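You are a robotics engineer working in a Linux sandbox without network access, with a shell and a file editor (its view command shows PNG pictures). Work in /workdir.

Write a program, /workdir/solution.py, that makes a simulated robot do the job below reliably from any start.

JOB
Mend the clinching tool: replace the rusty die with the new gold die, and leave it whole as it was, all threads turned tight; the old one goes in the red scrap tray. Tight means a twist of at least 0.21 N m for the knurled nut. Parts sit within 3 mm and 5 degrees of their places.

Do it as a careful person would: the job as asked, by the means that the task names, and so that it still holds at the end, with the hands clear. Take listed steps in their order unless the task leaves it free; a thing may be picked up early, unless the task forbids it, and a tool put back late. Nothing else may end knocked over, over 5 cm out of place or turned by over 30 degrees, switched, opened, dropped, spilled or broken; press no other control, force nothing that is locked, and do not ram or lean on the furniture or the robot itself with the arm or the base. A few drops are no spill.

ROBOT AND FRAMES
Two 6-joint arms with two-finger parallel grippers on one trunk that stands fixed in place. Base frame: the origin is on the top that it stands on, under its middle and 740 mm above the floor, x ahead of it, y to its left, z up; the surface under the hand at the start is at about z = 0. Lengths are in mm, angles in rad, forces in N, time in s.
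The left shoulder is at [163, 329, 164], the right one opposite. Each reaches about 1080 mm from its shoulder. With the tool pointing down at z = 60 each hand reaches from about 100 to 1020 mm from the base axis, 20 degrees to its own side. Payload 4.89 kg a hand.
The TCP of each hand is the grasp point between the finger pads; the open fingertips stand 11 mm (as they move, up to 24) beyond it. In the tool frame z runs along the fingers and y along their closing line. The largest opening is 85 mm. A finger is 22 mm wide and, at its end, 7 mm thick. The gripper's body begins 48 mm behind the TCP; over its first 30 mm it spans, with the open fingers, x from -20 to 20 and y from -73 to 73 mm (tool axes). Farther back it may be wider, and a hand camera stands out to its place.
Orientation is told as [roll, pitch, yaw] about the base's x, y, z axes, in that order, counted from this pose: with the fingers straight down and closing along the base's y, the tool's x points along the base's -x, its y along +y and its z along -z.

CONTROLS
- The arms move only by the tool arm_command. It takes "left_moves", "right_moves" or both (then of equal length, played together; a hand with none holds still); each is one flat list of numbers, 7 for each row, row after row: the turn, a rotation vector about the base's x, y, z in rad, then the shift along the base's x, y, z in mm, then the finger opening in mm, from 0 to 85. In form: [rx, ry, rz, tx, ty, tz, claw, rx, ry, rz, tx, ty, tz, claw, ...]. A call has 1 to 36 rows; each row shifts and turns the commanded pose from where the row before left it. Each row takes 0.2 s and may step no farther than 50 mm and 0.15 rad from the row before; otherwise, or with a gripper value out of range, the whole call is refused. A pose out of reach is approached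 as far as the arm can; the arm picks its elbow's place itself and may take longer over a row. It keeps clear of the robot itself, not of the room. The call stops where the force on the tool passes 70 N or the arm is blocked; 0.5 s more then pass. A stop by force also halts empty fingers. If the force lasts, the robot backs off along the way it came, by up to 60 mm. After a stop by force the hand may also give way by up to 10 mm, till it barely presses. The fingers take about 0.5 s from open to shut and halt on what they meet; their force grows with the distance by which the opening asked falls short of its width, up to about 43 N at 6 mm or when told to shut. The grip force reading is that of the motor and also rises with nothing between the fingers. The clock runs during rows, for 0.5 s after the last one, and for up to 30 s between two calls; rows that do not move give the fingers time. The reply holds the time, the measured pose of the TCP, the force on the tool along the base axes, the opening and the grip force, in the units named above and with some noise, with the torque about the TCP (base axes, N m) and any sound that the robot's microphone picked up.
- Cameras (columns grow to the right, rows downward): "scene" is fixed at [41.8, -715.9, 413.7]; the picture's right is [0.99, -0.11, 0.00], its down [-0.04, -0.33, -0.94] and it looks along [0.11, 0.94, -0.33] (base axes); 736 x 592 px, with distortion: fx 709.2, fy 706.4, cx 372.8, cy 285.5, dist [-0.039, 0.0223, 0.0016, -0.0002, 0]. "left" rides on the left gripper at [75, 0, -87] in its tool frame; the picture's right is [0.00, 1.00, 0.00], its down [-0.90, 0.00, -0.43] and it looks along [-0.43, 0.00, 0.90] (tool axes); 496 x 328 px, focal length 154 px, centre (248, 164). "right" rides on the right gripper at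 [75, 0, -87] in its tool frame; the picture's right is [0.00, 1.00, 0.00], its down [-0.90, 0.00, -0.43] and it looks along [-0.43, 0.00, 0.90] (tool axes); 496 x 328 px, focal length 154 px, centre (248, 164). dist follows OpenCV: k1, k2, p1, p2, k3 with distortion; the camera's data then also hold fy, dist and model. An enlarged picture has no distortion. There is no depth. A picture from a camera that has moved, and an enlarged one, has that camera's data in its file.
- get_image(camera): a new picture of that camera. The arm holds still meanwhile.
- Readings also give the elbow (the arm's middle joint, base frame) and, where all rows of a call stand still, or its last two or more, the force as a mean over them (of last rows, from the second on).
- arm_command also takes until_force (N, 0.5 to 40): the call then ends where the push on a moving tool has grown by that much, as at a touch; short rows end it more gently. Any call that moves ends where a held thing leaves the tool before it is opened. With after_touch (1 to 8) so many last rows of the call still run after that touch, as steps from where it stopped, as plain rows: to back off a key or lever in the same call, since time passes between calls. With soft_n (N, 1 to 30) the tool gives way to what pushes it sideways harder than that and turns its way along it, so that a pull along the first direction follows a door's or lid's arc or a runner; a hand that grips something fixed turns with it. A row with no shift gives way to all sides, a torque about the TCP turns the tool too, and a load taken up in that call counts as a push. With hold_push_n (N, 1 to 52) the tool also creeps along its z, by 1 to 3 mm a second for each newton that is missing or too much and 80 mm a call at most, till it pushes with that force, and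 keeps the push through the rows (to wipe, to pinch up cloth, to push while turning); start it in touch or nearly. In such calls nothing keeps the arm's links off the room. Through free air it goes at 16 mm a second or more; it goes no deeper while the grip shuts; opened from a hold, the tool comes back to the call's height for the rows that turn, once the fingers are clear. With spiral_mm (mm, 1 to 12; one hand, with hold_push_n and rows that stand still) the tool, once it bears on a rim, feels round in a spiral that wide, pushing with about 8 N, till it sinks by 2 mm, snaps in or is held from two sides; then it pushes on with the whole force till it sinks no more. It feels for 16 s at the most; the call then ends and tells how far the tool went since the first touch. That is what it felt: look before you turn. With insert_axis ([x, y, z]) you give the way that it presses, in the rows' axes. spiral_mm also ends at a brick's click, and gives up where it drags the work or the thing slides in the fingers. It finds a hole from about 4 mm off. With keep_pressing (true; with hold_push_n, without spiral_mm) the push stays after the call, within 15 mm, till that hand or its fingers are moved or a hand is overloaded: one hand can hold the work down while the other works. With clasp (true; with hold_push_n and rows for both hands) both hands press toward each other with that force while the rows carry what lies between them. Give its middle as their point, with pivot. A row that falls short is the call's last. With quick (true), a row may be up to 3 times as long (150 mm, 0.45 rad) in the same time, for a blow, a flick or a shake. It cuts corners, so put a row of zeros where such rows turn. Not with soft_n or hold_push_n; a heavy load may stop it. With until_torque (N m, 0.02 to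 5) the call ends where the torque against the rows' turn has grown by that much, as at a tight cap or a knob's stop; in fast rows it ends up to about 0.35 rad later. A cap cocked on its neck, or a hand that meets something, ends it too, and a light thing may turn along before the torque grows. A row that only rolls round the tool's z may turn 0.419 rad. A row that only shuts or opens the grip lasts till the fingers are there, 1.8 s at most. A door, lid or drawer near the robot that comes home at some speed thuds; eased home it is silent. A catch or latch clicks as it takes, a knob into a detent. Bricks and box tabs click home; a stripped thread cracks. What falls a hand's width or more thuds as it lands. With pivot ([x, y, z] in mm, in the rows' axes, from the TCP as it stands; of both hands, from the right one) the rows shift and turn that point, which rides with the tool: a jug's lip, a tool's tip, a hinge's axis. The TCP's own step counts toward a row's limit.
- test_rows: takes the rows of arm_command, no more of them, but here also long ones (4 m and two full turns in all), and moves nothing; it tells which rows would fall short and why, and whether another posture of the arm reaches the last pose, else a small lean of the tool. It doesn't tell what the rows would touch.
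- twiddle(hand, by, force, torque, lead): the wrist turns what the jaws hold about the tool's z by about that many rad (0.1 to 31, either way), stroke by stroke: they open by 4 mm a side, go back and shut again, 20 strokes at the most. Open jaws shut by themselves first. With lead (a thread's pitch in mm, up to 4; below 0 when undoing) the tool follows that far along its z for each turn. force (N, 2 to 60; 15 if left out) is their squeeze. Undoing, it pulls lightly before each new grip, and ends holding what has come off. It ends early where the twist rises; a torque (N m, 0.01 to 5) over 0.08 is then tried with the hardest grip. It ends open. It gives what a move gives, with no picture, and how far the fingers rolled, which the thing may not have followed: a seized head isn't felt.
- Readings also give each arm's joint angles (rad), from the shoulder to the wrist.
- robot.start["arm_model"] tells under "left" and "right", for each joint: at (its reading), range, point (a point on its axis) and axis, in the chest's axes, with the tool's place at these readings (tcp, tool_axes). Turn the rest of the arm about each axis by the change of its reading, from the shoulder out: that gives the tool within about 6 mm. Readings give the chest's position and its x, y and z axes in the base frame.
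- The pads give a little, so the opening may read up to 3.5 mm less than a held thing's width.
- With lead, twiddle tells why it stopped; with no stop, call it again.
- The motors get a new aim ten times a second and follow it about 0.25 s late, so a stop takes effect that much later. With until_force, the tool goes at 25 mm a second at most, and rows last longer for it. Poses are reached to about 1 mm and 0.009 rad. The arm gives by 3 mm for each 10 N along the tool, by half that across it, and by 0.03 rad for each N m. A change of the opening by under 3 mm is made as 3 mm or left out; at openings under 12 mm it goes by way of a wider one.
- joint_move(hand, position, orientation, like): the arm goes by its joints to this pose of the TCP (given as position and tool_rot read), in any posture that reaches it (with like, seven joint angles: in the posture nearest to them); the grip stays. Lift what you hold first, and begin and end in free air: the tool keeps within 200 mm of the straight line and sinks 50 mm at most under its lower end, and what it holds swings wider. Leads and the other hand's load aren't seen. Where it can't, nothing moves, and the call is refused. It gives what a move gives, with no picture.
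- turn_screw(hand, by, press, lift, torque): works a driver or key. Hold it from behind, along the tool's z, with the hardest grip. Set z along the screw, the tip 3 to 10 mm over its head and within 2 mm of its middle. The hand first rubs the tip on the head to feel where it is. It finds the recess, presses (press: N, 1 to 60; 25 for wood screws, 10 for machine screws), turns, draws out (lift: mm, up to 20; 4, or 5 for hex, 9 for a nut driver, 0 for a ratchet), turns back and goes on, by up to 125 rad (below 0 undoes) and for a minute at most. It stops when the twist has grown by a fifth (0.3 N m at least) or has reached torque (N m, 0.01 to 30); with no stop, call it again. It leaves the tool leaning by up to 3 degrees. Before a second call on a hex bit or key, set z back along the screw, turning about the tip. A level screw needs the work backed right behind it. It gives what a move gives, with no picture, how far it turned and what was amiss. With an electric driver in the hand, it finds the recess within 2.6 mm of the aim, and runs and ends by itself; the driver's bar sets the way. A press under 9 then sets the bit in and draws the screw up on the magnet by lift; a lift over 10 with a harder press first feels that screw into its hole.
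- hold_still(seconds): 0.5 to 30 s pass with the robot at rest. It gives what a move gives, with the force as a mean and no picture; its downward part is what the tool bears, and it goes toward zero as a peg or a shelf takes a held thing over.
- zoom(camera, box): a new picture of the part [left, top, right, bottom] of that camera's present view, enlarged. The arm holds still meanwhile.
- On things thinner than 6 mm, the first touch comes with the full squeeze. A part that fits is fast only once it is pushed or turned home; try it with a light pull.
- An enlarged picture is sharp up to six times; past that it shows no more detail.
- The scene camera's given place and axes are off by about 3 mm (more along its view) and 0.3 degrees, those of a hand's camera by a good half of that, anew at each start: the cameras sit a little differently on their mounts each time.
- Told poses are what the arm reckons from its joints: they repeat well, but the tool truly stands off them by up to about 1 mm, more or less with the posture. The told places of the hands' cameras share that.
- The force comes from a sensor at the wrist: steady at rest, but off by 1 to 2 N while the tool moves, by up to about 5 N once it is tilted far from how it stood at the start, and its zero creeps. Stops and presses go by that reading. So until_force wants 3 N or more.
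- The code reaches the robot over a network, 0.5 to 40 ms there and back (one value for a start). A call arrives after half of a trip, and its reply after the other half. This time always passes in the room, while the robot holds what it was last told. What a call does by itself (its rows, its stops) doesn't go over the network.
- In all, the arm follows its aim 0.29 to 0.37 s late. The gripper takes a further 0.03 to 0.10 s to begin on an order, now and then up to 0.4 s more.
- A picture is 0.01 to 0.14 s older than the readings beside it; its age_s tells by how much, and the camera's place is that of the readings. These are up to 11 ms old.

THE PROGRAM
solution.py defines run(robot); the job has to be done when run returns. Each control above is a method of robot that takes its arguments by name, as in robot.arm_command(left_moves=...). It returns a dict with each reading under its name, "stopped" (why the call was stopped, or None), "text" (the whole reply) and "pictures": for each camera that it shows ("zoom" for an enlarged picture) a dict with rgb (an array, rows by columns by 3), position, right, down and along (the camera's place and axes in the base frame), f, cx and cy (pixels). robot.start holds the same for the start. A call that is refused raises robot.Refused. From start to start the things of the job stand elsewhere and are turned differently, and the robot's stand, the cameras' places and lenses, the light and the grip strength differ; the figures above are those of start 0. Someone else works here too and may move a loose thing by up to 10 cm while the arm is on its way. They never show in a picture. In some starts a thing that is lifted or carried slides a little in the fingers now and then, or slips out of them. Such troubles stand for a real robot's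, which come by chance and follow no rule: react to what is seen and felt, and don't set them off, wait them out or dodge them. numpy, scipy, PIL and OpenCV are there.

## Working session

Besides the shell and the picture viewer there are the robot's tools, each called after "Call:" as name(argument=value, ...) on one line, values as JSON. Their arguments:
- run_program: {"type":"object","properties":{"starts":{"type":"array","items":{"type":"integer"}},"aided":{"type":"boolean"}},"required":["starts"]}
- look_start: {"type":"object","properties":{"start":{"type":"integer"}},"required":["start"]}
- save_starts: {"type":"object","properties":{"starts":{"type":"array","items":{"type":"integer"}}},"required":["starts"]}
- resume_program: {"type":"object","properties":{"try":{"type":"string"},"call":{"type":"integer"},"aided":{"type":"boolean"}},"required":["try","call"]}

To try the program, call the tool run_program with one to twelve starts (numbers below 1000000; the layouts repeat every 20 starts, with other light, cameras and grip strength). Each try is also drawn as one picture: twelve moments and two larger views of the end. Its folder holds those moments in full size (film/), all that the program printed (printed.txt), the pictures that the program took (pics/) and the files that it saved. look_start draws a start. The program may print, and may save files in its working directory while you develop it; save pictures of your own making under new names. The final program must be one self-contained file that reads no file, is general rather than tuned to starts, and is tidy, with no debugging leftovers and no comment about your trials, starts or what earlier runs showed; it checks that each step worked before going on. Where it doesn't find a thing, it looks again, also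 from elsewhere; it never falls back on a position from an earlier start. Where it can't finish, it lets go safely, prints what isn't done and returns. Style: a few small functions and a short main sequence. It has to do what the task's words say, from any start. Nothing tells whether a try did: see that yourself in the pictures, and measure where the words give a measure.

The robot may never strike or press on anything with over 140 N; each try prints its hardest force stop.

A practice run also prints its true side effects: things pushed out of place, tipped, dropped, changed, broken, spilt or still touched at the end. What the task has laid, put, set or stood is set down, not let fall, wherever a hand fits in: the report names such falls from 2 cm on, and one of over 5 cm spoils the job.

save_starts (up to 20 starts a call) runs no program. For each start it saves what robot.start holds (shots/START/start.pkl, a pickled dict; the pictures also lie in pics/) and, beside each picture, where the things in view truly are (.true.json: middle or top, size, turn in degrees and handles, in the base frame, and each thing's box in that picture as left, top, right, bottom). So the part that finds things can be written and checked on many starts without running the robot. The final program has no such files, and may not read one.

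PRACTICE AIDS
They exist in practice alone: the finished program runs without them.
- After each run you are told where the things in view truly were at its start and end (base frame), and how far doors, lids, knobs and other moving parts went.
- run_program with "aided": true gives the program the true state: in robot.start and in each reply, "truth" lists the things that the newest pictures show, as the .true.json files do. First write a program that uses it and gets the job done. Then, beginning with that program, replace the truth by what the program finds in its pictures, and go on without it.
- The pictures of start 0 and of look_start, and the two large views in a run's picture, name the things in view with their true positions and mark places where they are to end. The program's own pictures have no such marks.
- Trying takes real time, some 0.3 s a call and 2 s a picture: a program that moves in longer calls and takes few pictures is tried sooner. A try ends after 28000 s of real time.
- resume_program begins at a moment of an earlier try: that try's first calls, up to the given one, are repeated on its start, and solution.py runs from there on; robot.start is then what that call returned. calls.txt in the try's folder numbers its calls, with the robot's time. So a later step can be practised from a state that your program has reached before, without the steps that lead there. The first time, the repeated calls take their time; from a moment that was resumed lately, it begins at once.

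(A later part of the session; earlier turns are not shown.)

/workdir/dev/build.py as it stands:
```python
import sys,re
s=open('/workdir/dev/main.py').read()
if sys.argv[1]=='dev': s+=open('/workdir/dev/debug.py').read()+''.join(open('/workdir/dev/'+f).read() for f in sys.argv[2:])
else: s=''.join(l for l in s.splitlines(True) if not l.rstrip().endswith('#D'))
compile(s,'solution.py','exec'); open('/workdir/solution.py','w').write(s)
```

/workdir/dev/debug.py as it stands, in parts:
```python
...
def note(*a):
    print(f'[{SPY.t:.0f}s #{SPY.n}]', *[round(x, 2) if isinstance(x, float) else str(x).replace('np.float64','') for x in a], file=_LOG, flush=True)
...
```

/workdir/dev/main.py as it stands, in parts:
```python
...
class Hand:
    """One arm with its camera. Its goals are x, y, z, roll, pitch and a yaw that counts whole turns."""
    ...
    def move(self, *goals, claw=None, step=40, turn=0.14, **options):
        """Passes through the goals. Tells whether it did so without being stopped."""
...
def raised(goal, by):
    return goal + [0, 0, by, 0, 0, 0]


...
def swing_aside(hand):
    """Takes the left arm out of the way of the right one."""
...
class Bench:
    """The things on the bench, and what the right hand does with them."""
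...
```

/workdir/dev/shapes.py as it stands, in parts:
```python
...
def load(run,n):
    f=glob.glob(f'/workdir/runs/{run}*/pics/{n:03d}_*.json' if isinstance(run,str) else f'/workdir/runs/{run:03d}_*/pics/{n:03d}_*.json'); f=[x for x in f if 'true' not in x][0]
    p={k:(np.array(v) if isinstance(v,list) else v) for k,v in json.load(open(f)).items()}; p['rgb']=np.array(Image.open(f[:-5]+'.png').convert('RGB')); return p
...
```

Call:
run_program(starts=[20,21,23,24,26,27,28,29,31,32,34,35], aided=true)

```text
start 20: the program ran to its end; ended at 337 s after 1188 calls; force stops 0; side effects: none; picture: runs/015_start20/film.png
truly, at the start (base frame, mm): guide bridge middle [180.0, 200.0, 53.0], turned -90.0 degrees; red spring sleeve middle [180.0, 200.0, 71.0], turned -90.0 degrees; punch middle [180.0, 200.0, 70.0], turned -90.0 degrees; knurled nut middle [180.0, 260.0, 65.0], turned -90.0 degrees; knurled nut middle [180.0, 140.0, 65.0], turned -90.0 degrees; red scrap tray top [167.0, -113.0, 4.0], turned -52.0 degrees; leaflet middle [489.0, 129.0, 133.0], turned -80.0 degrees; parts block middle [260.0, 580.0, 13.0], turned -90.0 degrees; red scrap tray middle [167.0, -113.0, 18.0], turned -52.0 degrees
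truly, at the end (base frame, mm): gold die middle [86.0, 44.0, 13.0], turned -21.0 degrees; guide bridge middle [180.0, 200.0, 53.0], turned -90.0 degrees; red spring sleeve middle [180.0, 200.0, 71.0], turned -90.0 degrees; punch middle [180.0, 200.0, 70.0], turned -90.0 degrees; knurled nut middle [180.0, 260.0, 65.0], turned -90.0 degrees; knurled nut middle [180.0, 140.0, 65.0], turned -90.0 degrees; rusty die middle [180.0, 200.0, 27.0], turned -90.0 degrees; red scrap tray top [167.0, -113.0, 4.0], turned -52.0 degrees; leaflet middle [489.0, 129.0, 133.0], turned -80.0 degrees; red scrap tray middle [167.0, -113.0, 18.0], turned -52.0 degrees
Stopped: the punch could not be brought to its place. Not done: take out the punch, take off the sleeve, take off the first nut, take off the second nut, take off the bridge, scrap the rusty die, seat the gold die, put on the bridge, tighten the first nut, tighten the second nut, put on the sleeve, put in the punch

start 21: the program ran to its end; ended at 602 s after 393 calls; force stops 0; side effects: none; picture: runs/015_start21/film.png
truly, at the start (base frame, mm): gold die middle [391.0, 78.0, 13.0], turned -149.0 degrees; guide bridge middle [280.0, 50.0, 53.0], turned -90.0 degrees; red spring sleeve middle [280.0, 50.0, 71.0], turned -90.0 degrees; punch middle [280.0, 50.0, 70.0], turned -90.0 degrees; knurled nut middle [280.0, 110.0, 65.0], turned -90.0 degrees; knurled nut middle [280.0, -10.0, 65.0], turned -90.0 degrees; rusty die middle [280.0, 50.0, 27.0], turned -90.0 degrees; red scrap tray top [332.0, -213.0, 4.0], turned -122.0 degrees; leaflet middle [589.0, -23.0, 133.0], turned -80.0 degrees; red scrap tray middle [332.0, -213.0, 18.0], turned -122.0 degrees; parts block middle [360.0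, 430.0, 13.0], turned -90.0 degrees
truly, at the end (base frame, mm): gold die middle [280.0, 50.0, 27.0], turned -149.0 degrees; guide bridge middle [280.0, 50.0, 53.0], turned -90.0 degrees; red spring sleeve middle [280.0, 50.0, 71.0], turned -90.0 degrees; punch middle [280.0, 50.0, 70.0], turned -91.0 degrees; knurled nut middle [280.0, 110.0, 64.0], turned -29.0 degrees; knurled nut middle [280.0, -10.0, 64.0], turned -28.0 degrees; rusty die middle [331.0, -212.0, 17.0], turned -61.0 degrees; red scrap tray top [332.0, -213.0, 4.0], turned -122.0 degrees; leaflet middle [589.0, -23.0, 133.0], turned -80.0 degrees; red scrap tray middle [332.0, -213.0, 18.0], turned -122.0 degrees
The tool is mended.

start 23: the program ran to its end; ended at 597 s after 382 calls; force stops 0; side effects: none; picture: runs/015_start23/film.png
truly, at the start (base frame, mm): gold die middle [144.0, 168.0, 13.0], turned 145.0 degrees; guide bridge middle [280.0, 100.0, 53.0], turned -90.0 degrees; red spring sleeve middle [280.0, 100.0, 71.0], turned -90.0 degrees; punch middle [280.0, 100.0, 70.0], turned -90.0 degrees; knurled nut middle [280.0, 160.0, 65.0], turned -90.0 degrees; knurled nut middle [280.0, 40.0, 65.0], turned -90.0 degrees; red scrap tray top [260.0, -182.0, 4.0], turned -97.0 degrees; leaflet middle [540.0, 63.0, 133.0], turned -104.0 degrees; parts block middle [360.0, 480.0, 13.0], turned -90.0 degrees; red scrap tray middle [260.0, -182.0, 18.0], turned -97.0 degrees
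truly, at the end (base frame, mm): guide bridge middle [280.0, 101.0, 53.0], turned -90.0 degrees; red spring sleeve middle [280.0, 101.0, 71.0], turned -90.0 degrees; punch middle [280.0, 100.0, 70.0], turned -90.0 degrees; knurled nut middle [280.0, 160.0, 64.0], turned -28.0 degrees; knurled nut middle [280.0, 40.0, 64.0], turned -27.0 degrees; rusty die middle [260.0, -183.0, 17.0], turned -66.0 degrees; red scrap tray top [260.0, -182.0, 4.0], turned -97.0 degrees; leaflet middle [540.0, 63.0, 133.0], turned -104.0 degrees; red scrap tray middle [260.0, -182.0, 18.0], turned -97.0 degrees
The tool is mended.

start 24: the program ran to its end; ended at 581 s after 402 calls; force stops 0; side effects: none; picture: runs/015_start24/film.png
truly, at the start (base frame, mm): gold die middle [198.0, 280.0, 13.0], turned 21.0 degrees; guide bridge middle [280.0, 0.0, 53.0], turned -90.0 degrees; red spring sleeve middle [280.0, 0.0, 71.0], turned -90.0 degrees; punch middle [280.0, 0.0, 70.0], turned -90.0 degrees; knurled nut middle [280.0, 60.0, 65.0], turned -90.0 degrees; knurled nut middle [280.0, -60.0, 65.0], turned -90.0 degrees; red scrap tray top [285.0, -351.0, 4.0], turned -91.0 degrees; leaflet middle [575.0, -41.0, 133.0], turned -101.0 degrees; parts block middle [360.0, 380.0, 13.0], turned -90.0 degrees
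truly, at the end (base frame, mm): guide bridge middle [280.0, 0.0, 53.0], turned -90.0 degrees; red spring sleeve middle [280.0, -1.0, 71.0], turned -90.0 degrees; punch middle [280.0, 1.0, 70.0], turned -90.0 degrees; knurled nut middle [280.0, 60.0, 64.0], turned -30.0 degrees; knurled nut middle [280.0, -60.0, 64.0], turned -25.0 degrees; rusty die middle [286.0, -350.0, 17.0], turned -60.0 degrees; red scrap tray top [285.0, -351.0, 4.0], turned -91.0 degrees; leaflet middle [575.0, -41.0, 133.0], turned -101.0 degrees; red scrap tray middle [285.0, -351.0, 18.0], turned -91.0 degrees
The tool is mended.

start 26: the program ran to its end; ended at 585 s after 415 calls; force stops 0; side effects: none; picture: runs/015_start26/film.png
truly, at the start (base frame, mm): gold die middle [421.0, 174.0, 13.0], turned -71.0 degrees; guide bridge middle [280.0, 150.0, 53.0], turned -90.0 degrees; red spring sleeve middle [280.0, 150.0, 71.0], turned -90.0 degrees; punch middle [280.0, 150.0, 70.0], turned -90.0 degrees; knurled nut middle [280.0, 210.0, 65.0], turned -90.0 degrees; knurled nut middle [280.0, 90.0, 65.0], turned -90.0 degrees; red scrap tray top [297.0, -169.0, 4.0], turned -103.0 degrees; leaflet middle [570.0, 28.0, 133.0], turned -87.0 degrees; parts block middle [360.0, 530.0, 13.0], turned -90.0 degrees; red scrap tray middle [297.0, -169.0, 18.0], turned -103.0 degrees
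truly, at the end (base frame, mm): gold die middle [280.0, 150.0, 27.0], turned -41.0 degrees; guide bridge middle [280.0, 150.0, 53.0], turned -90.0 degrees; red spring sleeve middle [280.0, 150.0, 71.0], turned -90.0 degrees; punch middle [280.0, 150.0, 70.0], turned -90.0 degrees; knurled nut middle [280.0, 210.0, 64.0], turned -29.0 degrees; knurled nut middle [280.0, 90.0, 64.0], turned -33.0 degrees; rusty die middle [298.0, -169.0, 17.0], turned -74.0 degrees; red scrap tray top [297.0, -169.0, 4.0], turned -103.0 degrees; leaflet middle [570.0, 28.0, 133.0], turned -87.0 degrees; red scrap tray middle [297.0, -169.0, 18.0], turned -103.0 degrees
The tool is mended.

start 27: the program ran to its end; ended at 618 s after 413 calls; force stops 0; side effects: none; picture: runs/015_start27/film.png
truly, at the start (base frame, mm): gold die middle [309.0, 302.0, 13.0], turned -117.0 degrees; guide bridge middle [230.0, 150.0, 53.0], turned -90.0 degrees; red spring sleeve middle [230.0, 150.0, 71.0], turned -90.0 degrees; punch middle [230.0, 150.0, 70.0], turned -90.0 degrees; knurled nut middle [230.0, 210.0, 65.0], turned -90.0 degrees; knurled nut middle [230.0, 90.0, 65.0], turned -90.0 degrees; red scrap tray top [329.0, -191.0, 4.0], turned -81.0 degrees; parts block middle [310.0, 530.0, 13.0], turned -90.0 degrees; leaflet middle [530.0, 225.0, 133.0], turned -78.0 degrees; red scrap tray middle [329.0, -191.0, 18.0], turned -81.0 degrees
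truly, at the end (base frame, mm): gold die middle [230.0, 150.0, 27.0], turned -117.0 degrees; guide bridge middle [230.0, 150.0, 53.0], turned -90.0 degrees; red spring sleeve middle [230.0, 151.0, 71.0], turned -89.0 degrees; punch middle [230.0, 150.0, 70.0], turned -89.0 degrees; knurled nut middle [230.0, 210.0, 64.0], turned -29.0 degrees; knurled nut middle [230.0, 90.0, 64.0], turned -23.0 degrees; leaflet middle [530.0, 225.0, 133.0], turned -78.0 degrees; red scrap tray middle [329.0, -191.0, 18.0], turned -81.0 degrees
The tool is mended.

start 28: the program ran to its end; ended at 609 s after 392 calls; force stops 0; side effects: none; picture: runs/015_start28/film.png
truly, at the start (base frame, mm): gold die middle [219.0, 259.0, 13.0], turned 77.0 degrees; guide bridge middle [280.0, 100.0, 53.0], turned -90.0 degrees; red spring sleeve middle [280.0, 100.0, 71.0], turned -90.0 degrees; punch middle [280.0, 100.0, 70.0], turned -90.0 degrees; knurled nut middle [280.0, 160.0, 65.0], turned -90.0 degrees; knurled nut middle [280.0, 40.0, 65.0], turned -90.0 degrees; red scrap tray top [276.0, -143.0, 4.0], turned -53.0 degrees; leaflet middle [561.0, 209.0, 133.0], turned -78.0 degrees; parts block middle [360.0, 480.0, 13.0], turned -90.0 degrees; red scrap tray middle [276.0, -143.0, 18.0], turned -53.0 degrees
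truly, at the end (base frame, mm): gold die middle [280.0, 99.0, 27.0], turned 77.0 degrees; guide bridge middle [280.0, 100.0, 53.0], turned -90.0 degrees; red spring sleeve middle [281.0, 100.0, 71.0], turned -89.0 degrees; punch middle [280.0, 100.0, 70.0], turned -89.0 degrees; knurled nut middle [280.0, 160.0, 64.0], turned -32.0 degrees; knurled nut middle [280.0, 40.0, 64.0], turned -33.0 degrees; rusty die middle [277.0, -141.0, 17.0], turned -114.0 degrees; red scrap tray top [276.0, -143.0, 4.0], turned -53.0 degrees; leaflet middle [561.0, 209.0, 133.0], turned -78.0 degrees; red scrap tray middle [276.0, -143.0, 18.0], turned -53.0 degrees
The tool is mended.

start 29: the program ran to its end; ended at 754 s after 583 calls; force stops 0; side effects: none; picture: runs/015_start29/film.png
truly, at the start (base frame, mm): gold die middle [193.0, 352.0, 13.0], turned -122.0 degrees; guide bridge middle [230.0, 100.0, 53.0], turned -90.0 degrees; red spring sleeve middle [230.0, 100.0, 71.0], turned -90.0 degrees; punch middle [230.0, 100.0, 70.0], turned -90.0 degrees; knurled nut middle [230.0, 160.0, 65.0], turned -90.0 degrees; knurled nut middle [230.0, 40.0, 65.0], turned -90.0 degrees; red scrap tray top [171.0, -257.0, 4.0], turned -58.0 degrees; leaflet middle [454.0, 65.0, 133.0], turned -85.0 degrees; parts block middle [310.0, 480.0, 13.0], turned -90.0 degrees
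truly, at the end (base frame, mm): guide bridge middle [230.0, 99.0, 48.0], turned -90.0 degrees; red spring sleeve middle [230.0, 100.0, 72.0], turned -152.0 degrees; punch middle [231.0, 100.0, 71.0], turned -90.0 degrees; knurled nut middle [230.0, 160.0, 66.0], turned -18.0 degrees; knurled nut middle [230.0, 40.0, 65.0], turned 38.0 degrees; rusty die middle [168.0, -259.0, 17.0], turned 1.0 degrees; red scrap tray top [171.0, -257.0, 4.0], turned -58.0 degrees; leaflet middle [454.0, 65.0, 133.0], turned -85.0 degrees; red scrap tray middle [171.0, -257.0, 18.0], turned -58.0 degrees
solution.py:474: UserWarning: Gimbal lock detected. Setting third angle to zero since it is not possible to uniquely determine all angles.
  return next(self.stances(part, pose, grip), None)
The tool is mended.

start 31: the program ran to its end; ended at 610 s after 393 calls; force stops 0; side effects: none; picture: runs/015_start31/film.png
truly, at the start (base frame, mm): gold die middle [144.0, 238.0, 13.0], turned -143.0 degrees; guide bridge middle [230.0, 100.0, 53.0], turned -90.0 degrees; red spring sleeve middle [230.0, 100.0, 71.0], turned -90.0 degrees; punch middle [230.0, 100.0, 70.0], turned -90.0 degrees; knurled nut middle [230.0, 160.0, 65.0], turned -90.0 degrees; knurled nut middle [230.0, 40.0, 65.0], turned -90.0 degrees; red scrap tray top [297.0, -301.0, 4.0], turned -77.0 degrees; leaflet middle [433.0, 108.0, 133.0], turned -81.0 degrees; parts block middle [310.0, 480.0, 13.0], turned -90.0 degrees; red scrap tray middle [297.0, -301.0, 18.0], turned -77.0 degrees
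truly, at the end (base frame, mm): guide bridge middle [230.0, 100.0, 53.0], turned -90.0 degrees; red spring sleeve middle [230.0, 100.0, 71.0], turned -90.0 degrees; punch middle [230.0, 100.0, 70.0], turned -95.0 degrees; knurled nut middle [230.0, 160.0, 64.0], turned -38.0 degrees; knurled nut middle [230.0, 40.0, 64.0], turned -32.0 degrees; rusty die middle [298.0, -302.0, 17.0], turned -109.0 degrees; red scrap tray top [297.0, -301.0, 4.0], turned -77.0 degrees; leaflet middle [433.0, 108.0, 133.0], turned -81.0 degrees
The tool is mended.

start 32: the program ran to its end; ended at 59 s after 143 calls; force stops 0; side effects: none; picture: runs/015_start32/film.png
truly, at the start (base frame, mm): gold die middle [262.0, 165.0, 13.0], turned -153.0 degrees; guide bridge middle [180.0, 150.0, 53.0], turned -90.0 degrees; red spring sleeve middle [180.0, 150.0, 71.0], turned -90.0 degrees; punch middle [180.0, 150.0, 70.0], turned -90.0 degrees; knurled nut middle [180.0, 210.0, 65.0], turned -90.0 degrees; knurled nut middle [180.0, 90.0, 65.0], turned -90.0 degrees; red scrap tray top [191.0, -267.0, 4.0], turned -81.0 degrees; leaflet middle [487.0, 115.0, 133.0], turned -86.0 degrees; parts block middle [260.0, 530.0, 13.0], turned -90.0 degrees
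truly, at the end (base frame, mm): gold die middle [262.0, 165.0, 13.0], turned -153.0 degrees; guide bridge middle [180.0, 150.0, 53.0], turned -90.0 degrees; red spring sleeve middle [180.0, 150.0, 71.0], turned -90.0 degrees; punch middle [180.0, 150.0, 70.0], turned -90.0 degrees; knurled nut middle [180.0, 210.0, 65.0], turned -90.0 degrees; knurled nut middle [180.0, 90.0, 65.0], turned -90.0 degrees; red scrap tray top [191.0, -267.0, 4.0], turned -81.0 degrees; leaflet middle [487.0, 115.0, 133.0], turned -86.0 degrees
Stopped: the punch could not be brought to its place. Not done: take out the punch, take off the sleeve, take off the first nut, take off the second nut, take off the bridge, scrap the rusty die, seat the gold die, put on the bridge, tighten the first nut, tighten the second nut, put on the sleeve, put in the punch

start 34: the program ran to its end; ended at 611 s after 416 calls; force stops 0; side effects: none; picture: runs/015_start34/film.png
truly, at the start (base frame, mm): gold die middle [289.0, 242.0, 13.0], turned -129.0 degrees; guide bridge middle [280.0, 0.0, 53.0], turned -90.0 degrees; red spring sleeve middle [280.0, 0.0, 71.0], turned -90.0 degrees; punch middle [280.0, 0.0, 70.0], turned -90.0 degrees; knurled nut middle [280.0, 60.0, 65.0], turned -90.0 degrees; knurled nut middle [280.0, -60.0, 65.0], turned -90.0 degrees; red scrap tray top [232.0, -296.0, 4.0], turned -51.0 degrees; leaflet middle [538.0, -137.0, 133.0], turned -91.0 degrees; parts block middle [360.0, 380.0, 13.0], turned -90.0 degrees
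truly, at the end (base frame, mm): gold die middle [280.0, 0.0, 27.0], turned -129.0 degrees; guide bridge middle [280.0, 1.0, 53.0], turned -90.0 degrees; red spring sleeve middle [280.0, 0.0, 71.0], turned -90.0 degrees; punch middle [280.0, 1.0, 70.0], turned -90.0 degrees; knurled nut middle [280.0, 60.0, 64.0], turned -37.0 degrees; knurled nut middle [280.0, -60.0, 64.0], turned -29.0 degrees; rusty die middle [233.0, -296.0, 17.0], turned -22.0 degrees; red scrap tray top [232.0, -296.0, 4.0], turned -51.0 degrees; leaflet middle [538.0, -137.0, 133.0], turned -91.0 degrees; red scrap tray middle [232.0, -296.0, 18.0], turned -51.0 degrees
The tool is mended.

start 35: the program ran to its end; ended at 1058 s after 1010 calls; force stops 0; side effects: none; picture: runs/015_start35/film.png
truly, at the start (base frame, mm): gold die middle [109.0, 105.0, 13.0], turned 163.0 degrees; guide bridge middle [230.0, 100.0, 53.0], turned -90.0 degrees; red spring sleeve middle [230.0, 100.0, 71.0], turned -90.0 degrees; punch middle [230.0, 100.0, 70.0], turned -90.0 degrees; knurled nut middle [230.0, 160.0, 65.0], turned -90.0 degrees; knurled nut middle [230.0, 40.0, 65.0], turned -90.0 degrees; red scrap tray top [178.0, -250.0, 4.0], turned -74.0 degrees; leaflet middle [439.0, 134.0, 133.0], turned -84.0 degrees; parts block middle [310.0, 480.0, 13.0], turned -90.0 degrees
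truly, at the end (base frame, mm): gold die middle [109.0, 105.0, 13.0], turned 163.0 degrees; guide bridge middle [230.0, 100.0, 53.0], turned -90.0 degrees; red spring sleeve middle [230.0, 100.0, 71.0], turned -90.0 degrees; punch middle [310.0, 248.0, 10.0], turned -3.0 degrees; knurled nut middle [230.0, 160.0, 65.0], turned -90.0 degrees; knurled nut middle [230.0, 40.0, 65.0], turned -90.0 degrees; red scrap tray top [178.0, -250.0, 4.0], turned -74.0 degrees; parts block middle [310.0, 480.0, 13.0], turned -90.0 degrees; leaflet middle [440.0, 134.0, 133.0], turned -85.0 degrees
Stopped: the punch could not be brought to its place. Not done: take out the punch, take off the sleeve, take off the first nut, take off the second nut, take off the bridge, scrap the rusty die, seat the gold die, put on the bridge, tighten the first nut, tighten the second nut, put on the sleeve, put in the punch
```

```bash
cd /workdir; for s in 20 32; do echo == $s; head -24 runs/015_start$s/log.txt | cut -c1-200; done; for s in 21 23 24 26 27 28 31 34; do echo == $s;  grep -E "TROUBLE|examine|felt|twists|out of reach" runs/015_start$s/log.txt | cut -c1-160; done
```

```text
== 20
[0s #0] ===== move the left arm aside
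[9s #2] ===== find the things
[16s #6] spot tool [177. 198.   0.] yaw 88.8  r 0.89  ([180.0, 200.0], 44.0, -90.0, 0)
[16s #6] spot leaflet [394.4  86.2   0. ] yaw 10.9 tilt 27 r 0.84  ([489.0, 129.0], 0.0, -80.0, 0)
[16s #6] spot parts block [258. 564.   0.] yaw 88.8  r 0.73 
[16s #6] spot fit parts block [256.7 578.9   0. ] yaw 89.6  r 0.60 
[16s #6] spot scrap tray [ 162. -105.    0.] yaw 134.6  r 0.75 
[16s #6] spot fit scrap tray [ 164.3 -114.6    0. ] yaw 130.6  r 0.51 
[16s #6] blobs gold die []
[16s #6] blobs gold die []
[25s #8] blobs gold die []
[25s #8] blobs gold die []
[25s #8] blobs gold die [(array([80., 47.]), 54)]
[25s #8] ===== measure the tool
[31s #10] tool tool [178.8 199.3   0.5] yaw 90.0  r 0.58  ([180.0, 200.0], 44.0, -90.0, 0)
[38s #12] tool tool [181.1 199.8   0.8] yaw 90.1  r 0.60  ([180.0, 200.0], 44.0, -90.0, 0)
[38s #12] camera [ 1.15  0.26 -0.64]
[38s #12] ===== take out the punch
[38s #114] TROUBLE the punch or its place is out of reach
[47s #117] blobs punch []
[55s #127] examine punch [179.3 199.9  42.5] yaw 90.1  r 0.51  ([180.0, 200.0], 43.0, -90.0, 0)
[55s #229] TROUBLE the punch or its place is out of reach
[64s #232] blobs punch [(array([ 35., -41.]), 138)]
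[67s #235]   ! ["right hand out of reach, approached as far as the arm can: row 15 (row 15: the arm would meet the robot's body; short by 11.0 mm and 0.07 rad)"]
== 32
[0s #0] ===== move the left arm aside
[9s #2] ===== find the things
[18s #6] spot tool [183. 147.   0.] yaw 91.7  r 0.89  ([180.0, 150.0], 44.0, -90.0, 0)
[18s #6] spot leaflet [394.  121.6   0. ] yaw 4.0 tilt 27 r 0.86  ([487.0, 115.0], 0.0, -86.0, 0)
[18s #6] spot parts block [261. 537.   0.] yaw 88.8  r 0.77 
[18s #6] spot fit parts block [262.4 527.3   0. ] yaw 90.5  r 0.65 
[18s #6] spot scrap tray [ 195. -258.    0.] yaw 100.3  r 0.74 
[18s #6] spot fit scrap tray [ 196.5 -267.4    0. ] yaw 99.8  r 0.64 
[18s #6] blobs gold die [(array([268., 165.]), 42)]
[18s #6] ===== measure the tool
[26s #8] tool tool [182.9 149.5  -0.4] yaw 90.3  r 0.57  ([180.0, 150.0], 44.0, -90.0, 0)
[33s #10] tool tool [177.8 149.6  -0.4] yaw 90.3  r 0.59  ([180.0, 150.0], 44.0, -90.0, 0)
[33s #10] camera [-2.54  0.05  0.39]
[33s #10] ===== take out the punch
[38s #13] pick punch lean 0 at [180.43 149.58 133.56   0.    -0.     1.58]
[38s #14] measure punch [180.4 149.2  42.5] yaw 90.3  r 0.58 d [ 0.13 -0.35  0.  ] rot [0. 0. 0.] ([180.0, 150.0], 43.0, -90.0, 0)
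[43s #17] gripped at [180.4 149.4 109.6] yaw 1.58 off [-0.   0.2  0.1] w 28.0 F [-0.5  0.3  0.9] T 0.0 
[46s #18] lifted at [180.3 148.9 165.3] yaw 1.58  w 28.0 F [ 0.1  0.1 -1. ] T -0.01 
[46s #30] TROUBLE there is no place in reach for the punch
[46s #42] TROUBLE there is no place in reach for the punch
[46s #54] TROUBLE there is no place in reach for the punch
[46s #66] TROUBLE there is no place in reach for the punch
[46s #78] TROUBLE there is no place in reach for the punch
[46s #90] TROUBLE there is no place in reach for the punch
== 21
[460s #294] twists [(0.06), (0.1), (0.13), (0.15), (0.17), (0.2), (0.23), (0.25), (0.3), (0.3), (0.35), (0.36), (0.42)]
[556s #354] twists [(0.28), (0.34), (0.34), (0.42)]
== 23
[456s #284] twists [(0.37), (0.38)]
[551s #343] twists [(0.21), (0.15), (0.21), (0.36), (0.44)]
== 24
[445s #304] twists [(0.09), (0.1), (0.16), (0.19), (0.25), (0.15), (0.21), (0.37), (0.38)]
[538s #363] twists [(0.29), (0.31), (0.45)]
== 26
[443s #303] twists [(0.21), (0.22), (0.33), (0.26), (0.44), (0.5)]
[541s #364] twists [(0.13), (0.14), (0.2), (0.26), (0.37), (0.32), (0.48)]
== 27
[456s #298] twists [(0.33), (0.38), (0.43)]
[554s #361] twists [(0.12), (0.15), (0.17), (0.14), (0.22), (0.31), (0.36), (0.42)]
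[612s #408] felt at [228.5 146.1 111.8] yaw 1.57 off [-1.6  0.8 -0.1] w 28.1 F [-1.7  0.1  3.9] T 0.0 
== 28
[456s #291] twists [(0.25), (0.26), (0.38), (0.37)]
[554s #352] twists [(0.14), (0.14), (0.14), (0.29), (0.36), (0.31), (0.45)]
[604s #387] felt at [280.9  99.  110.1] yaw 1.58 off [ 1.2 -0.5  0.3] w 27.9 F [-0.8 -1.1  0. ] T -0.01 STOP
== 31
[463s #289] twists [(0.2), (0.28), (0.32), (0.34), (0.38)]
[564s #354] twists [(0.09), (0.09), (0.09), (0.13), (0.19), (0.2), (0.24), (0.29), (0.3), (0.37), (0.41)]
== 34
[470s #317] twists [(0.09), (0.11), (0.13), (0.15), (0.19), (0.25), (0.24), (0.3), (0.34), (0.35), (0.45)]
[566s #377] twists [(0.21), (0.27), (0.27), (0.28), (0.37), (0.38)]
```

```bash
cd /workdir && python3 - <<'E'
import pickle,json,glob,numpy as np
for k in range(20):
    try: s=pickle.load(open(f'shots/{k}/start.pkl','rb'))
    except Exception as e: print(k,'none'); continue
    am=s['arm_model']; print(k, am['right']['point'][0], am['left']['point'][0], s['chest position'], 'head' if any('head' in x for x in s) else '')
print(am['right'])
E
grep -v "^\[.*\]   !" runs/015_start29/log.txt | grep -nE "TROUBLE|examine|felt|twists|=====|blobs" | cut -c1-170; grep -c . runs/015_start35/log.txt
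```

```text
0 [60.0, -420.0, 0.0] [60.0, 420.0, 0.0] [0.1, 0.2, 164.0] 
1 [60.0, -420.0, 0.0] [60.0, 420.0, 0.0] [0.0, -0.1, 164.1] 
2 [60.0, -420.0, 0.0] [60.0, 420.0, 0.0] [0.2, -0.1, 163.9] 
3 [60.0, -420.0, 0.0] [60.0, 420.0, 0.0] [0.1, 0.0, 164.2] 
4 [60.0, -420.0, 0.0] [60.0, 420.0, 0.0] [-0.0, 0.0, 164.0] 
5 [60.0, -420.0, 0.0] [60.0, 420.0, 0.0] [0.2, 0.1, 163.9] 
6 [60.0, -420.0, 0.0] [60.0, 420.0, 0.0] [0.2, -0.2, 164.1] 
7 [60.0, -420.0, 0.0] [60.0, 420.0, 0.0] [-0.1, 0.1, 164.2] 
8 [60.0, -420.0, 0.0] [60.0, 420.0, 0.0] [-0.1, 0.1, 164.1] 
9 [60.0, -420.0, 0.0] [60.0, 420.0, 0.0] [-0.0, -0.1, 163.9] 
10 [60.0, -420.0, 0.0] [60.0, 420.0, 0.0] [0.0, -0.1, 164.0] 
11 [60.0, -420.0, 0.0] [60.0, 420.0, 0.0] [-0.0, 0.0, 164.1] 
12 [60.0, -420.0, 0.0] [60.0, 420.0, 0.0] [0.0, 0.1, 163.8] 
13 [60.0, -420.0, 0.0] [60.0, 420.0, 0.0] [-0.1, 0.1, 164.0] 
14 [60.0, -420.0, 0.0] [60.0, 420.0, 0.0] [-0.1, -0.1, 164.1] 
15 [60.0, -420.0, 0.0] [60.0, 420.0, 0.0] [-0.1, -0.1, 164.0] 
16 [60.0, -420.0, 0.0] [60.0, 420.0, 0.0] [-0.0, -0.1, 164.2] 
17 [60.0, -420.0, 0.0] [60.0, 420.0, 0.0] [-0.1, 0.2, 164.0] 
18 [60.0, -420.0, 0.0] [60.0, 420.0, 0.0] [0.0, 0.0, 163.9] 
19 [60.0, -420.0, 0.0] [60.0, 420.0, 0.0] [0.1, -0.1, 163.8] head
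{'at': [0.14224, -0.02723, 0.0, 1.5708, 1.54322, 1.57045, 0.14259], 'range': [[-2.96706, 2.96706], [-1.65806, 1.95477], [0.0, 0.0], [0.03491, 2.86234], [-1.15192, 4.76475], [-2.96706, 2.96706], [-3.05433, 3.05433]], 'point': [[60.0, -420.0, 0.0], [40.4, -283.4, 0.0], [40.4, -283.4, 0.0], [47.5, -414.7, 424.9], [435.4, -359.2, 435.6], [417.4, -233.5, 435.6], [516.4, -219.3, 335.6]], 'axis': [[0.0, 0.0, 1.0], [-0.1417, 0.9899, 0.0], [0.0, 0.0, 0.0], [-0.1417, 0.9899, 0.0], [0.1417, -0.9899, 0.0], [-0.9899, -0.1417, 0.0002], [-0.0003, 0.0003, -1.0]], 'slides': [False, False, False, False, False, False, False], 'tcp': [516.3, -219.2, 193.5], 'tool_axes': [[-1.0, 0.0004, 0.0003], [0.0004, 1.0, 0.0003], [-0.0003, 0.0003, -1.0]]}
1:[0s #0] ===== move the left arm aside
2:[10s #2] ===== find the things
9:[18s #6] blobs gold die [(array([198., 352.]), 61)]
10:[18s #6] ===== measure the tool
14:[34s #10] ===== take out the punch
24:[58s #28] ===== take off the sleeve
33:[77s #45] ===== take off the first nut
49:[181s #102] ===== take off the second nut
65:[284s #160] ===== take off the bridge
74:[303s #177] ===== scrap the rusty die
84:[326s #226] ===== seat the gold die
89:[346s #241] TROUBLE the gold die slipped
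90:[350s #244] blobs gold die [(array([177., 282.]), 28)]
91:[358s #254] examine gold die [184.8 292.8  14.2] yaw 49.4 tilt 90 r 0.41  ([176.0, 283.0], -2.0, -42.0, 90)
108:[404s #290] ===== put on the bridge
113:[419s #303] TROUBLE the bridge slipped
114:[423s #306] blobs bridge [(array([87., 96.]), 169), (array([133., 176.]), 49)]
115:[431s #316] examine bridge [100.4 120.2   3.3] yaw 59.4  r 0.46  ([100.0, 121.0], 0.0, -121.0, 180)
124:[456s #333] ===== tighten the first nut
140:[558s #399] twists [(0.22), (0.22), (0.25), (0.21), (0.16), (0.1), (0.07), (0.02), (0.19), (0.21), (0.29), (0.34), (0.35), (0.4)]
142:[561s #402] ===== tighten the second nut
157:[662s #474] twists [(0.11), (0.13), (0.15), (0.15), (0.15), (0.16), (0.2), (0.21), (0.22), (0.21), (0.23), (0.22), (0.22), (0.23), (0.27), (0.25), (0.23), (0.27), (0.
159:[687s #498] twists [(0.33), (0.35), (0.36), (0.35), (0.34), (0.3), (0.29), (0.24), (0.18), (0.15), (0.05), (0.19), (0.27), (0.4), (0.37)]
161:[690s #501] ===== put on the sleeve
164:[693s #505] TROUBLE the sleeve is not where it should be
165:[697s #508] blobs sleeve [(array([  9., 151.]), 56)]
166:[706s #532] examine sleeve [ 10.5 151.3   0.5] yaw 0.0  r 0.75  ([10.0, 151.0], 0.0, -100.0, 0)
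175:[728s #564] ===== put in the punch
146
```

```bash
cd /workdir && sed -n '/seat the gold die/,/tighten the first nut/p' runs/015_start29/log.txt | cut -c1-210; sed -n '/take out the punch/,$p' runs/015_start35/log.txt | head -42 | cut -c1-210
```

```text
[326s #226] ===== seat the gold die
[335s #231] pick gold die lean 0 at [198.4  352.7   61.5   -0.    -0.     2.09]
[335s #232] measure gold die [193.4 351.6   0. ] yaw 0.0  r 0.58 d [-4.52 -0.45  0.  ] rot [0. 0. 0.] ([193.0, 352.0], 0.0, -122.0, 0)
[340s #235] gripped at [194.  351.4  34.1] yaw 2.10 off [ 0.6 -0.2  0.1] w 27.5 F [-0.2  0.1 -0.6] T 0.0 
[341s #236] lifted at [193.8 351.5  45.6] yaw 2.10  w 27.5 F [-0.8  0.3 -1.6] T -0.01 
[343s #239]   ! ['stopped in row 7 (right hand): the held thing left the tool; the commanded pose is now the measured one']
[346s #241] TROUBLE the gold die slipped
[350s #244] blobs gold die [(array([177., 282.]), 28)]
[358s #254] examine gold die [184.8 292.8  14.2] yaw 49.4 tilt 90 r 0.41  ([176.0, 283.0], -2.0, -42.0, 90)
[369s #259] pick gold die lean -0.9 at [162.25 266.2   52.66   0.     0.67   3.99]
[369s #260] measure gold die [184.9 292.8  14. ] yaw -161.9 tilt 90 r 0.40 d [0.05 0.03 0.  ] rot [ 0.   -0.   -0.01] ([176.0, 283.0], -2.0, -42.0, 90)
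[374s #263] gripped at [162.1 267.6  29.9] yaw 3.98 off [-0.3 -0.1 -0. ] w 27.5 F [-1.4 -0.2 -0.3] T -0.07 
[375s #264] lifted at [162.1 267.7  42.1] yaw 3.98  w 27.5 F [-1.2 -0.9 -2.5] T -0.08 
[381s #268] kept gold die [231.7 -76.3  11.8] yaw 119.8  r 0.44 d [-0.28  0.45  0.  ] rot [0. 0. 0.] ([232.0, -76.0], 12.0, 129.0, 1)
[381s #268] slid gold die [230.9 -74.9  11.3] yaw 119.8 tilt 2 r 0.53 d [ 0.35  0.46 -1.54] rot [-0.    0.03 -0.  ] ([232.0, -76.0], 12.0, 129.0, 1)
[384s #270] lowered at [240.7 -90.7  34. ] yaw 2.09 off [ 0.1  0.  -0.1] w 27.5 F [-0.2 -0.2 -1.2] T -0.11 STOP
[386s #273] measure gold die [231.6 -75.7   0. ] yaw 90.0  r 0.48 d [ 0.56 -0.72  0.  ] rot [0. 0. 0.] ([232.0, -76.0], 0.0, 129.0, 0)
[389s #276] pick gold die lean 0 at [231.66 -75.77  61.44  -0.    -0.     1.57]
[389s #277] measure gold die [232.3 -76.8   0. ] yaw 90.0  r 0.64 d [ 0.73 -1.06  0.  ] rot [0. 0. 0.] ([232.0, -76.0], 0.0, 129.0, 0)
[393s #280] gripped at [232.6 -76.9  34.4] yaw 1.57 off [ 0.3 -0.1  0.4] w 27.9 F [-0.3 -0.4 -0.4] T 0.0 
[395s #281] lifted at [232.7 -76.7  46.6] yaw 1.57  w 27.9 F [-0.3 -0.3 -0.9] T 0.0 
[398s #285] kept gold die [230.2  99.8  33.8] yaw 89.8  r 0.63 d [0.3  0.14 0.  ] rot [0. 0. 0.] ([230.0, 100.0], 34.0, 129.0, 0)
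[398s #285] slid gold die [230.2  99.1  34.6] yaw 89.8  r 0.65 d [-0.41  0.19  0.83] rot [-0.  0.  0.] ([230.0, 100.0], 34.0, 129.0, 0)
[401s #287] lowered at [230.5  99.   48.3] yaw 1.57 off [-0.2 -0.2 -0.1] w 27.9 F [-1.   0.4  0. ] T 0.01 STOP
[404s #290] measure gold die [230.5  99.5  14. ] yaw 89.8  r 0.59 d [-0.02 -0.18  0.  ] rot [0. 0. 0.] ([230.0, 100.0], 14.0, 129.0, 0)
[404s #290] ===== put on the bridge
[408s #293] pick bridge lean 0 at [ 39.3  185.7   47.47   0.     0.     1.57]
[408s #294] measure bridge [ 39.1 185.9   0. ] yaw 90.0  r 0.63 d [ 0.05 -0.11  0.  ] rot [0. 0. 0.] ([39.0, 186.0], 0.0, -90.0, 0)
[412s #297] gripped at [ 39.4 185.2  25.5] yaw 1.57 off [ 0.3 -0.7  0. ] w 36.0 F [-0.5 -1.5 -0.4] T 0.03 
[413s #298] lifted at [ 39.4 185.5  37.1] yaw 1.57  w 36.0 F [-0.5 -0.3 -5.7] T -0.01 
[416s #301]   ! ['stopped in row 13 (right hand): the held thing left the tool; the commanded pose is now the measured one']
[419s #303] TROUBLE the bridge slipped
[423s #306] blobs bridge [(array([87., 96.]), 169), (array([133., 176.]), 49)]
[431s #316] examine bridge [100.4 120.2   3.3] yaw 59.4  r 0.46  ([100.0, 121.0], 0.0, -121.0, 180)
[440s #319] pick bridge lean 0 at [ 99.96 120.22  50.97  -0.01  -0.01   1.04]
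[440s #320] measure bridge [100.4 120.7   3.3] yaw 59.2  r 0.42 d [0.02 0.47 0.  ] rot [ 0.  0. -0.] ([100.0, 121.0], 0.0, -121.0, 180)
[444s #323] gripped at [100.  120.4  28.4] yaw 1.03 off [-0.  -0.3 -0.4] w 36.0 F [-1.1 -0.4  0.1] T 0.01 
[447s #324] lifted at [ 99.7 120.7  66.9] yaw 1.03  w 36.0 F [-0.6 -0.5 -5.5] T -0.01 
[450s #328] kept bridge [230.3  99.   83.8] yaw 89.6  r 0.46 d [-0.43  0.08 -0.  ] rot [0. 0. 0.] ([230.0, 99.0], 80.0, -90.0, 179)
[450s #328] slid bridge [230.4  98.8  84.3] yaw 89.6  r 0.47 d [-0.63  0.06  0.43] rot [-0.   -0.01  0.  ] ([230.0, 99.0], 80.0, -90.0, 179)
[454s #330] lowered at [230.3  99.3  68.5] yaw 1.57 off [-0.3 -0.5 -0.6] w 36.0 F [-0.3  0.1 -3.1] T 0.0 STOP
[456s #333] measure bridge [229.7  99.2  44. ] yaw 90.2  r 0.40 d [-0.83 -0.44  0.  ] rot [0.   0.   0.01] ([230.0, 99.0], 40.0, -90.0, 180)
[456s #333] ===== tighten the first nut
[40s #12] ===== take out the punch
[45s #15] pick punch lean 0 at [229.51  98.9  133.53   0.     0.     1.57]
[45s #16] measure punch [229.7  99.2  42.5] yaw 89.9  r 0.60 d [ 0.05 -0.15  0.  ] rot [0. 0. 0.] ([230.0, 100.0], 43.0, -90.0, 0)
[50s #19] gripped at [229.9  99.2 109.8] yaw 1.57 off [ 0.2 -0.   0.3] w 28.0 F [ 0.1 -0.1  1.5] T 0.0 
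[53s #20] lifted at [229.6  99.1 165.1] yaw 1.57  w 28.0 F [-0.2 -0.4 -0.5] T -0.01 
[55s #23]   ! ['stopped in row 9 (right hand): the held thing left the tool; the commanded pose is now the measured one']
[57s #25] TROUBLE the punch slipped
[61s #28] blobs punch [(array([114., 397.]), 52), (array([311., 252.]), 56)]
[69s #38] examine punch [314.4 220.8   5.9] yaw 102.9 tilt 78 r 0.36  ([310.0, 248.0], -15.0, -3.0, 78)
[77s #41] pick punch lean -0.9 at [302.7  281.63  74.24   0.     0.46   1.75]
[77s #42] measure punch [314.9 221.    4.6] yaw 101.2 tilt 78 r 0.38 d [0.51 0.12 0.  ] rot [ 0.   -0.    0.01] ([310.0, 248.0], -15.0, -3.0, 78)
[82s #45] gripped at [303.1 281.5  33.5] yaw 1.77 off [ 0.2 -0.2 -0.6] w 28.0 F [-0.9  0.5  1.3] T 0.02 
[84s #46]   ! ['stopped in row 4 (right hand): the held thing left the tool; the commanded pose is now the measured one']
[84s #46] lifted at [303.2 281.5  64.6] yaw 1.77  w 0.0 F [-0.4  0.5  0.9] T -0.01 STOP
[86s #48] TROUBLE the punch slipped
[94s #63] examine punch [220.7  90.4  36.4] yaw 90.9 tilt 15 r 0.32  ([310.0, 248.0], -15.0, -3.0, 78)
[94s #63] examine punch [288.2 115.    7.1] yaw -138.0 tilt 40 r 0.32  ([310.0, 248.0], -15.0, -3.0, 78)
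[116s #73] examine punch [198.7  46.6  21.5] yaw -96.0 tilt 84 r 0.29  ([310.0, 248.0], -15.0, -3.0, 78)
[116s #73] examine punch [200.5 -12.5  59.2] yaw -51.4 tilt 161 r 0.29  ([310.0, 248.0], -15.0, -3.0, 78)
[136s #83] examine punch [198.1 151.8  23.9] yaw 96.1 tilt 83 r 0.29  ([310.0, 248.0], -15.0, -3.0, 78)
[136s #83] examine punch [183.8 195.3  60.2] yaw -163.0 tilt 168 r 0.28  ([310.0, 248.0], -15.0, -3.0, 78)
[159s #111] examine punch [ 192.3 -310.3   28.4] yaw -169.0 tilt 92 r 0.22  ([310.0, 248.0], -15.0, -3.0, 78)
[159s #111] examine punch [ 170.6 -292.2   68. ] yaw 51.7 tilt 144 r 0.21  ([310.0, 248.0], -15.0, -3.0, 78)
[174s #113]   ! ["right hand out of reach, approached as far as the arm can: row 17 (row 17: the arm would meet the robot's body; short by 2.0 mm and 0.105 rad)"]
[176s #121] examine punch [ 179.9 -186.1   -2.9] yaw 0.7 tilt 15 r 0.28  ([310.0, 248.0], -15.0, -3.0, 78)
[176s #121] examine punch [ 183.2 -209.2   67.7] yaw -112.1 tilt 142 r 0.29  ([310.0, 248.0], -15.0, -3.0, 78)
[200s #132] examine punch [291.2 436.3  25.5] yaw -86.0 tilt 76 r 0.22  ([310.0, 248.0], -15.0, -3.0, 78)
[200s #132] examine punch [287.  411.1  76.1] yaw 154.1 tilt 154 r 0.25  ([310.0, 248.0], -15.0, -3.0, 78)
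[200s #168] TROUBLE the punch was not found
[220s #183] examine punch [220.7  90.4  36.4] yaw 90.9 tilt 15 r 0.32  ([310.0, 248.0], -15.0, -3.0, 78)
[220s #183] examine punch [288.1 103.7   6.2] yaw -155.5 tilt 36 r 0.33  ([310.0, 248.0], -15.0, -3.0, 78)
[240s #193] examine punch [238.9  21.   19.2] yaw -180.0 tilt 78 r 0.27  ([310.0, 248.0], -15.0, -3.0, 78)
[240s #193] examine punch [201.1 -14.7  58.2] yaw -86.0 tilt 155 r 0.28  ([310.0, 248.0], -15.0, -3.0, 78)
[260s #203] examine punch [198.1 151.9  23.2] yaw 95.7 tilt 83 r 0.26  ([310.0, 248.0], -15.0, -3.0, 78)
[260s #203] examine punch [183.4 195.4  60.2] yaw -163.0 tilt 168 r 0.26  ([310.0, 248.0], -15.0, -3.0, 78)
[283s #231] examine punch [ 192.1 -310.1   28.4] yaw -170.6 tilt 92 r 0.23  ([310.0, 248.0], -15.0, -3.0, 78)
[283s #231] examine punch [ 193.8 -302.6    8.1] yaw 27.1 tilt 60 r 0.23  ([310.0, 248.0], -15.0, -3.0, 78)
[297s #233]   ! ["right hand out of reach, approached as far as the arm can: row 17 (row 17: the arm would meet the robot's body; short by 2.0 mm and 0.122 rad)"]
[299s #241] examine punch [ 198.2 -232.6   33.1] yaw 100.7 tilt 86 r 0.30  ([310.0, 248.0], -15.0, -3.0, 78)
[299s #241] examine punch [ 183.5 -211.4   74.3] yaw -103.8 tilt 145 r 0.25  ([310.0, 248.0], -15.0, -3.0, 78)
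[323s #252] examine punch [331.1 396.2  26.8] yaw -180.0 tilt 80 r 0.23  ([310.0, 248.0], -15.0, -3.0, 78)
[323s #252] examine punch [287.1 410.8  74.8] yaw 162.8 tilt 154 r 0.25  ([310.0, 248.0], -15.0, -3.0, 78)
```

View /workdir/runs/015_start35/film.png

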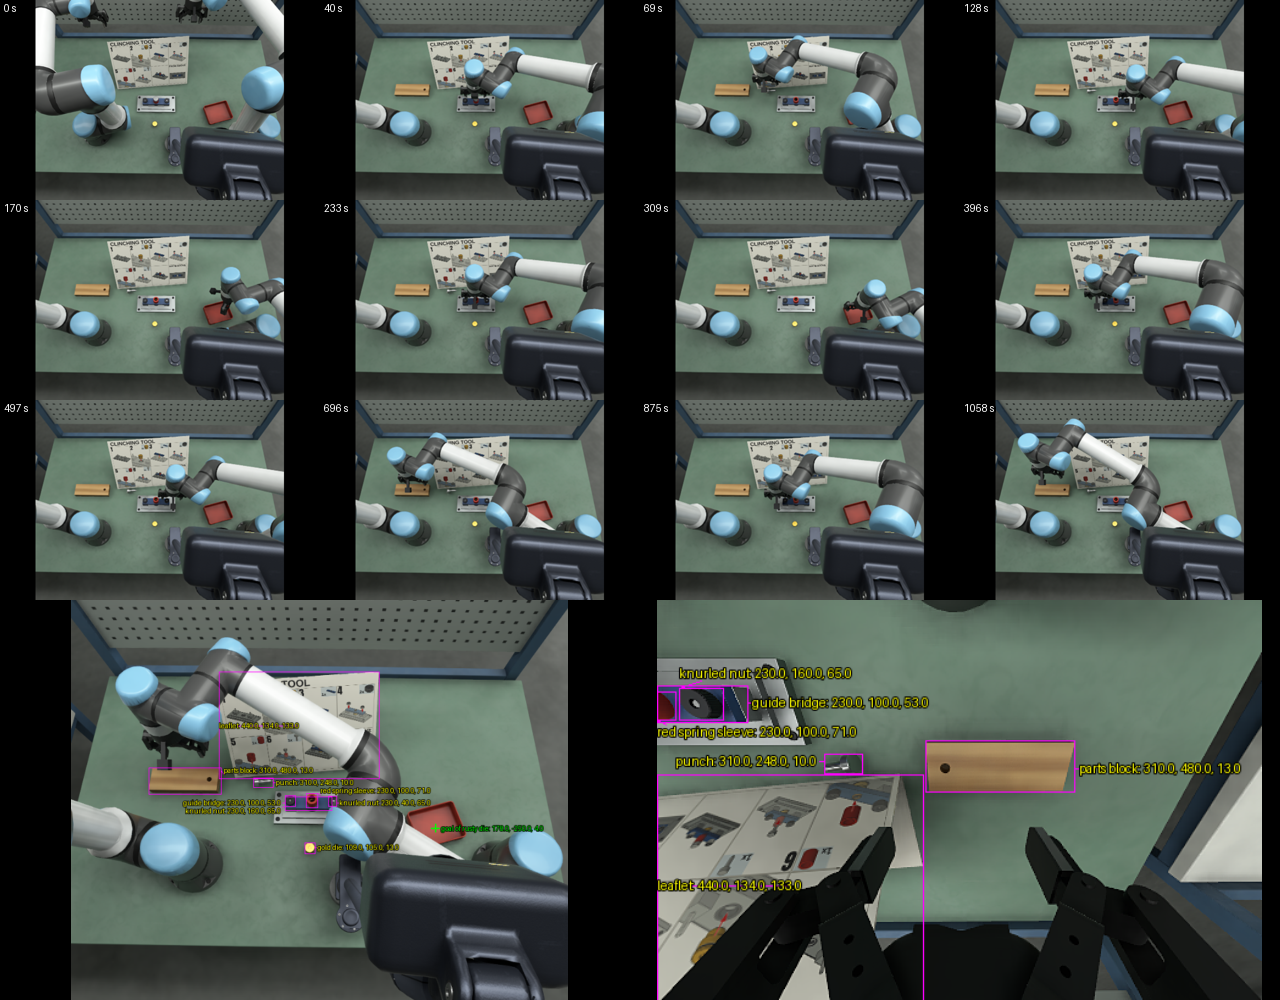

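```bash
cd /workdir && cat > dev/x_reach.py <<'E'

def _run(robot):
    b = Bench(robot); h = b.hand
    swing_aside(Hand(robot, 'left'))
    h.move(np.r_[300, 100, 200, 0, 0, 1.57])
    def test(*goals):
        rows = h.rows(list(goals), 400, 1.0)
        return robot.test_rows(right_moves=sum(rows, []))['text'], len(rows)
    for xy in ((260, 505), (260, 455), (310, 505), (200, 560)):
        for lean in (0, -0.3, 0.3, -0.5, 0.5):
            out = []
            for yaw in (0, 0.5, 1.05, 1.57, 2.1, 2.6, 3.14):
                g = np.r_[xy, 70, 0, lean, yaw]
                t, n = test(raised(g, 40), g)
                out.append('ok ' if 'every row' in t else 'body' if 'body' in t else 'far ')
            note(xy, lean, out)
        note(t, n)
    note(test(np.r_[900, 400, 300, 0, 0, 1.57], np.r_[400, 100, 60, 0, 0, 1.57]))
    note(test(np.r_[0, 0, 100, 0, 0, 1.57], np.r_[400, 100, 60, 0, 0, 1.57]))
    for y in range(600, -701, -100):
        note(y, ''.join('#' if 'every row' in test(np.r_[max(x, 300), y * .8, 120, 0, 0, 1.57], np.r_[x, y, 100, 0, 0, 1.57], np.r_[x, y, 26, 0, 0, 1.57])[0] else '.' for x in range(-100, 701, 50)))
E
python3 dev/build.py dev x_reach.py
```

```text
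(no output)
```

Call:
run_program(starts=[20], aided=true)

```text
start 20: the program ran to its end; ended at 18 s after 383 calls; force stops 0; side effects: none; picture: runs/016_start20/film.png
truly, at the start (base frame, mm): guide bridge middle [180.0, 200.0, 53.0], turned -90.0 degrees; red spring sleeve middle [180.0, 200.0, 71.0], turned -90.0 degrees; punch middle [180.0, 200.0, 70.0], turned -90.0 degrees; knurled nut middle [180.0, 260.0, 65.0], turned -90.0 degrees; knurled nut middle [180.0, 140.0, 65.0], turned -90.0 degrees; red scrap tray top [167.0, -113.0, 4.0], turned -52.0 degrees; leaflet middle [489.0, 129.0, 133.0], turned -80.0 degrees; parts block middle [260.0, 580.0, 13.0], turned -90.0 degrees; red scrap tray middle [167.0, -113.0, 18.0], turned -52.0 degrees
truly, at the end (base frame, mm): gold die middle [86.0, 44.0, 13.0], turned -21.0 degrees; guide bridge middle [180.0, 200.0, 53.0], turned -90.0 degrees; red spring sleeve middle [180.0, 200.0, 71.0], turned -90.0 degrees; punch middle [180.0, 200.0, 70.0], turned -90.0 degrees; knurled nut middle [180.0, 260.0, 65.0], turned -90.0 degrees; knurled nut middle [180.0, 140.0, 65.0], turned -90.0 degrees; leaflet middle [489.0, 129.0, 133.0], turned -80.0 degrees; red scrap tray middle [167.0, -113.0, 18.0], turned -52.0 degrees
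```

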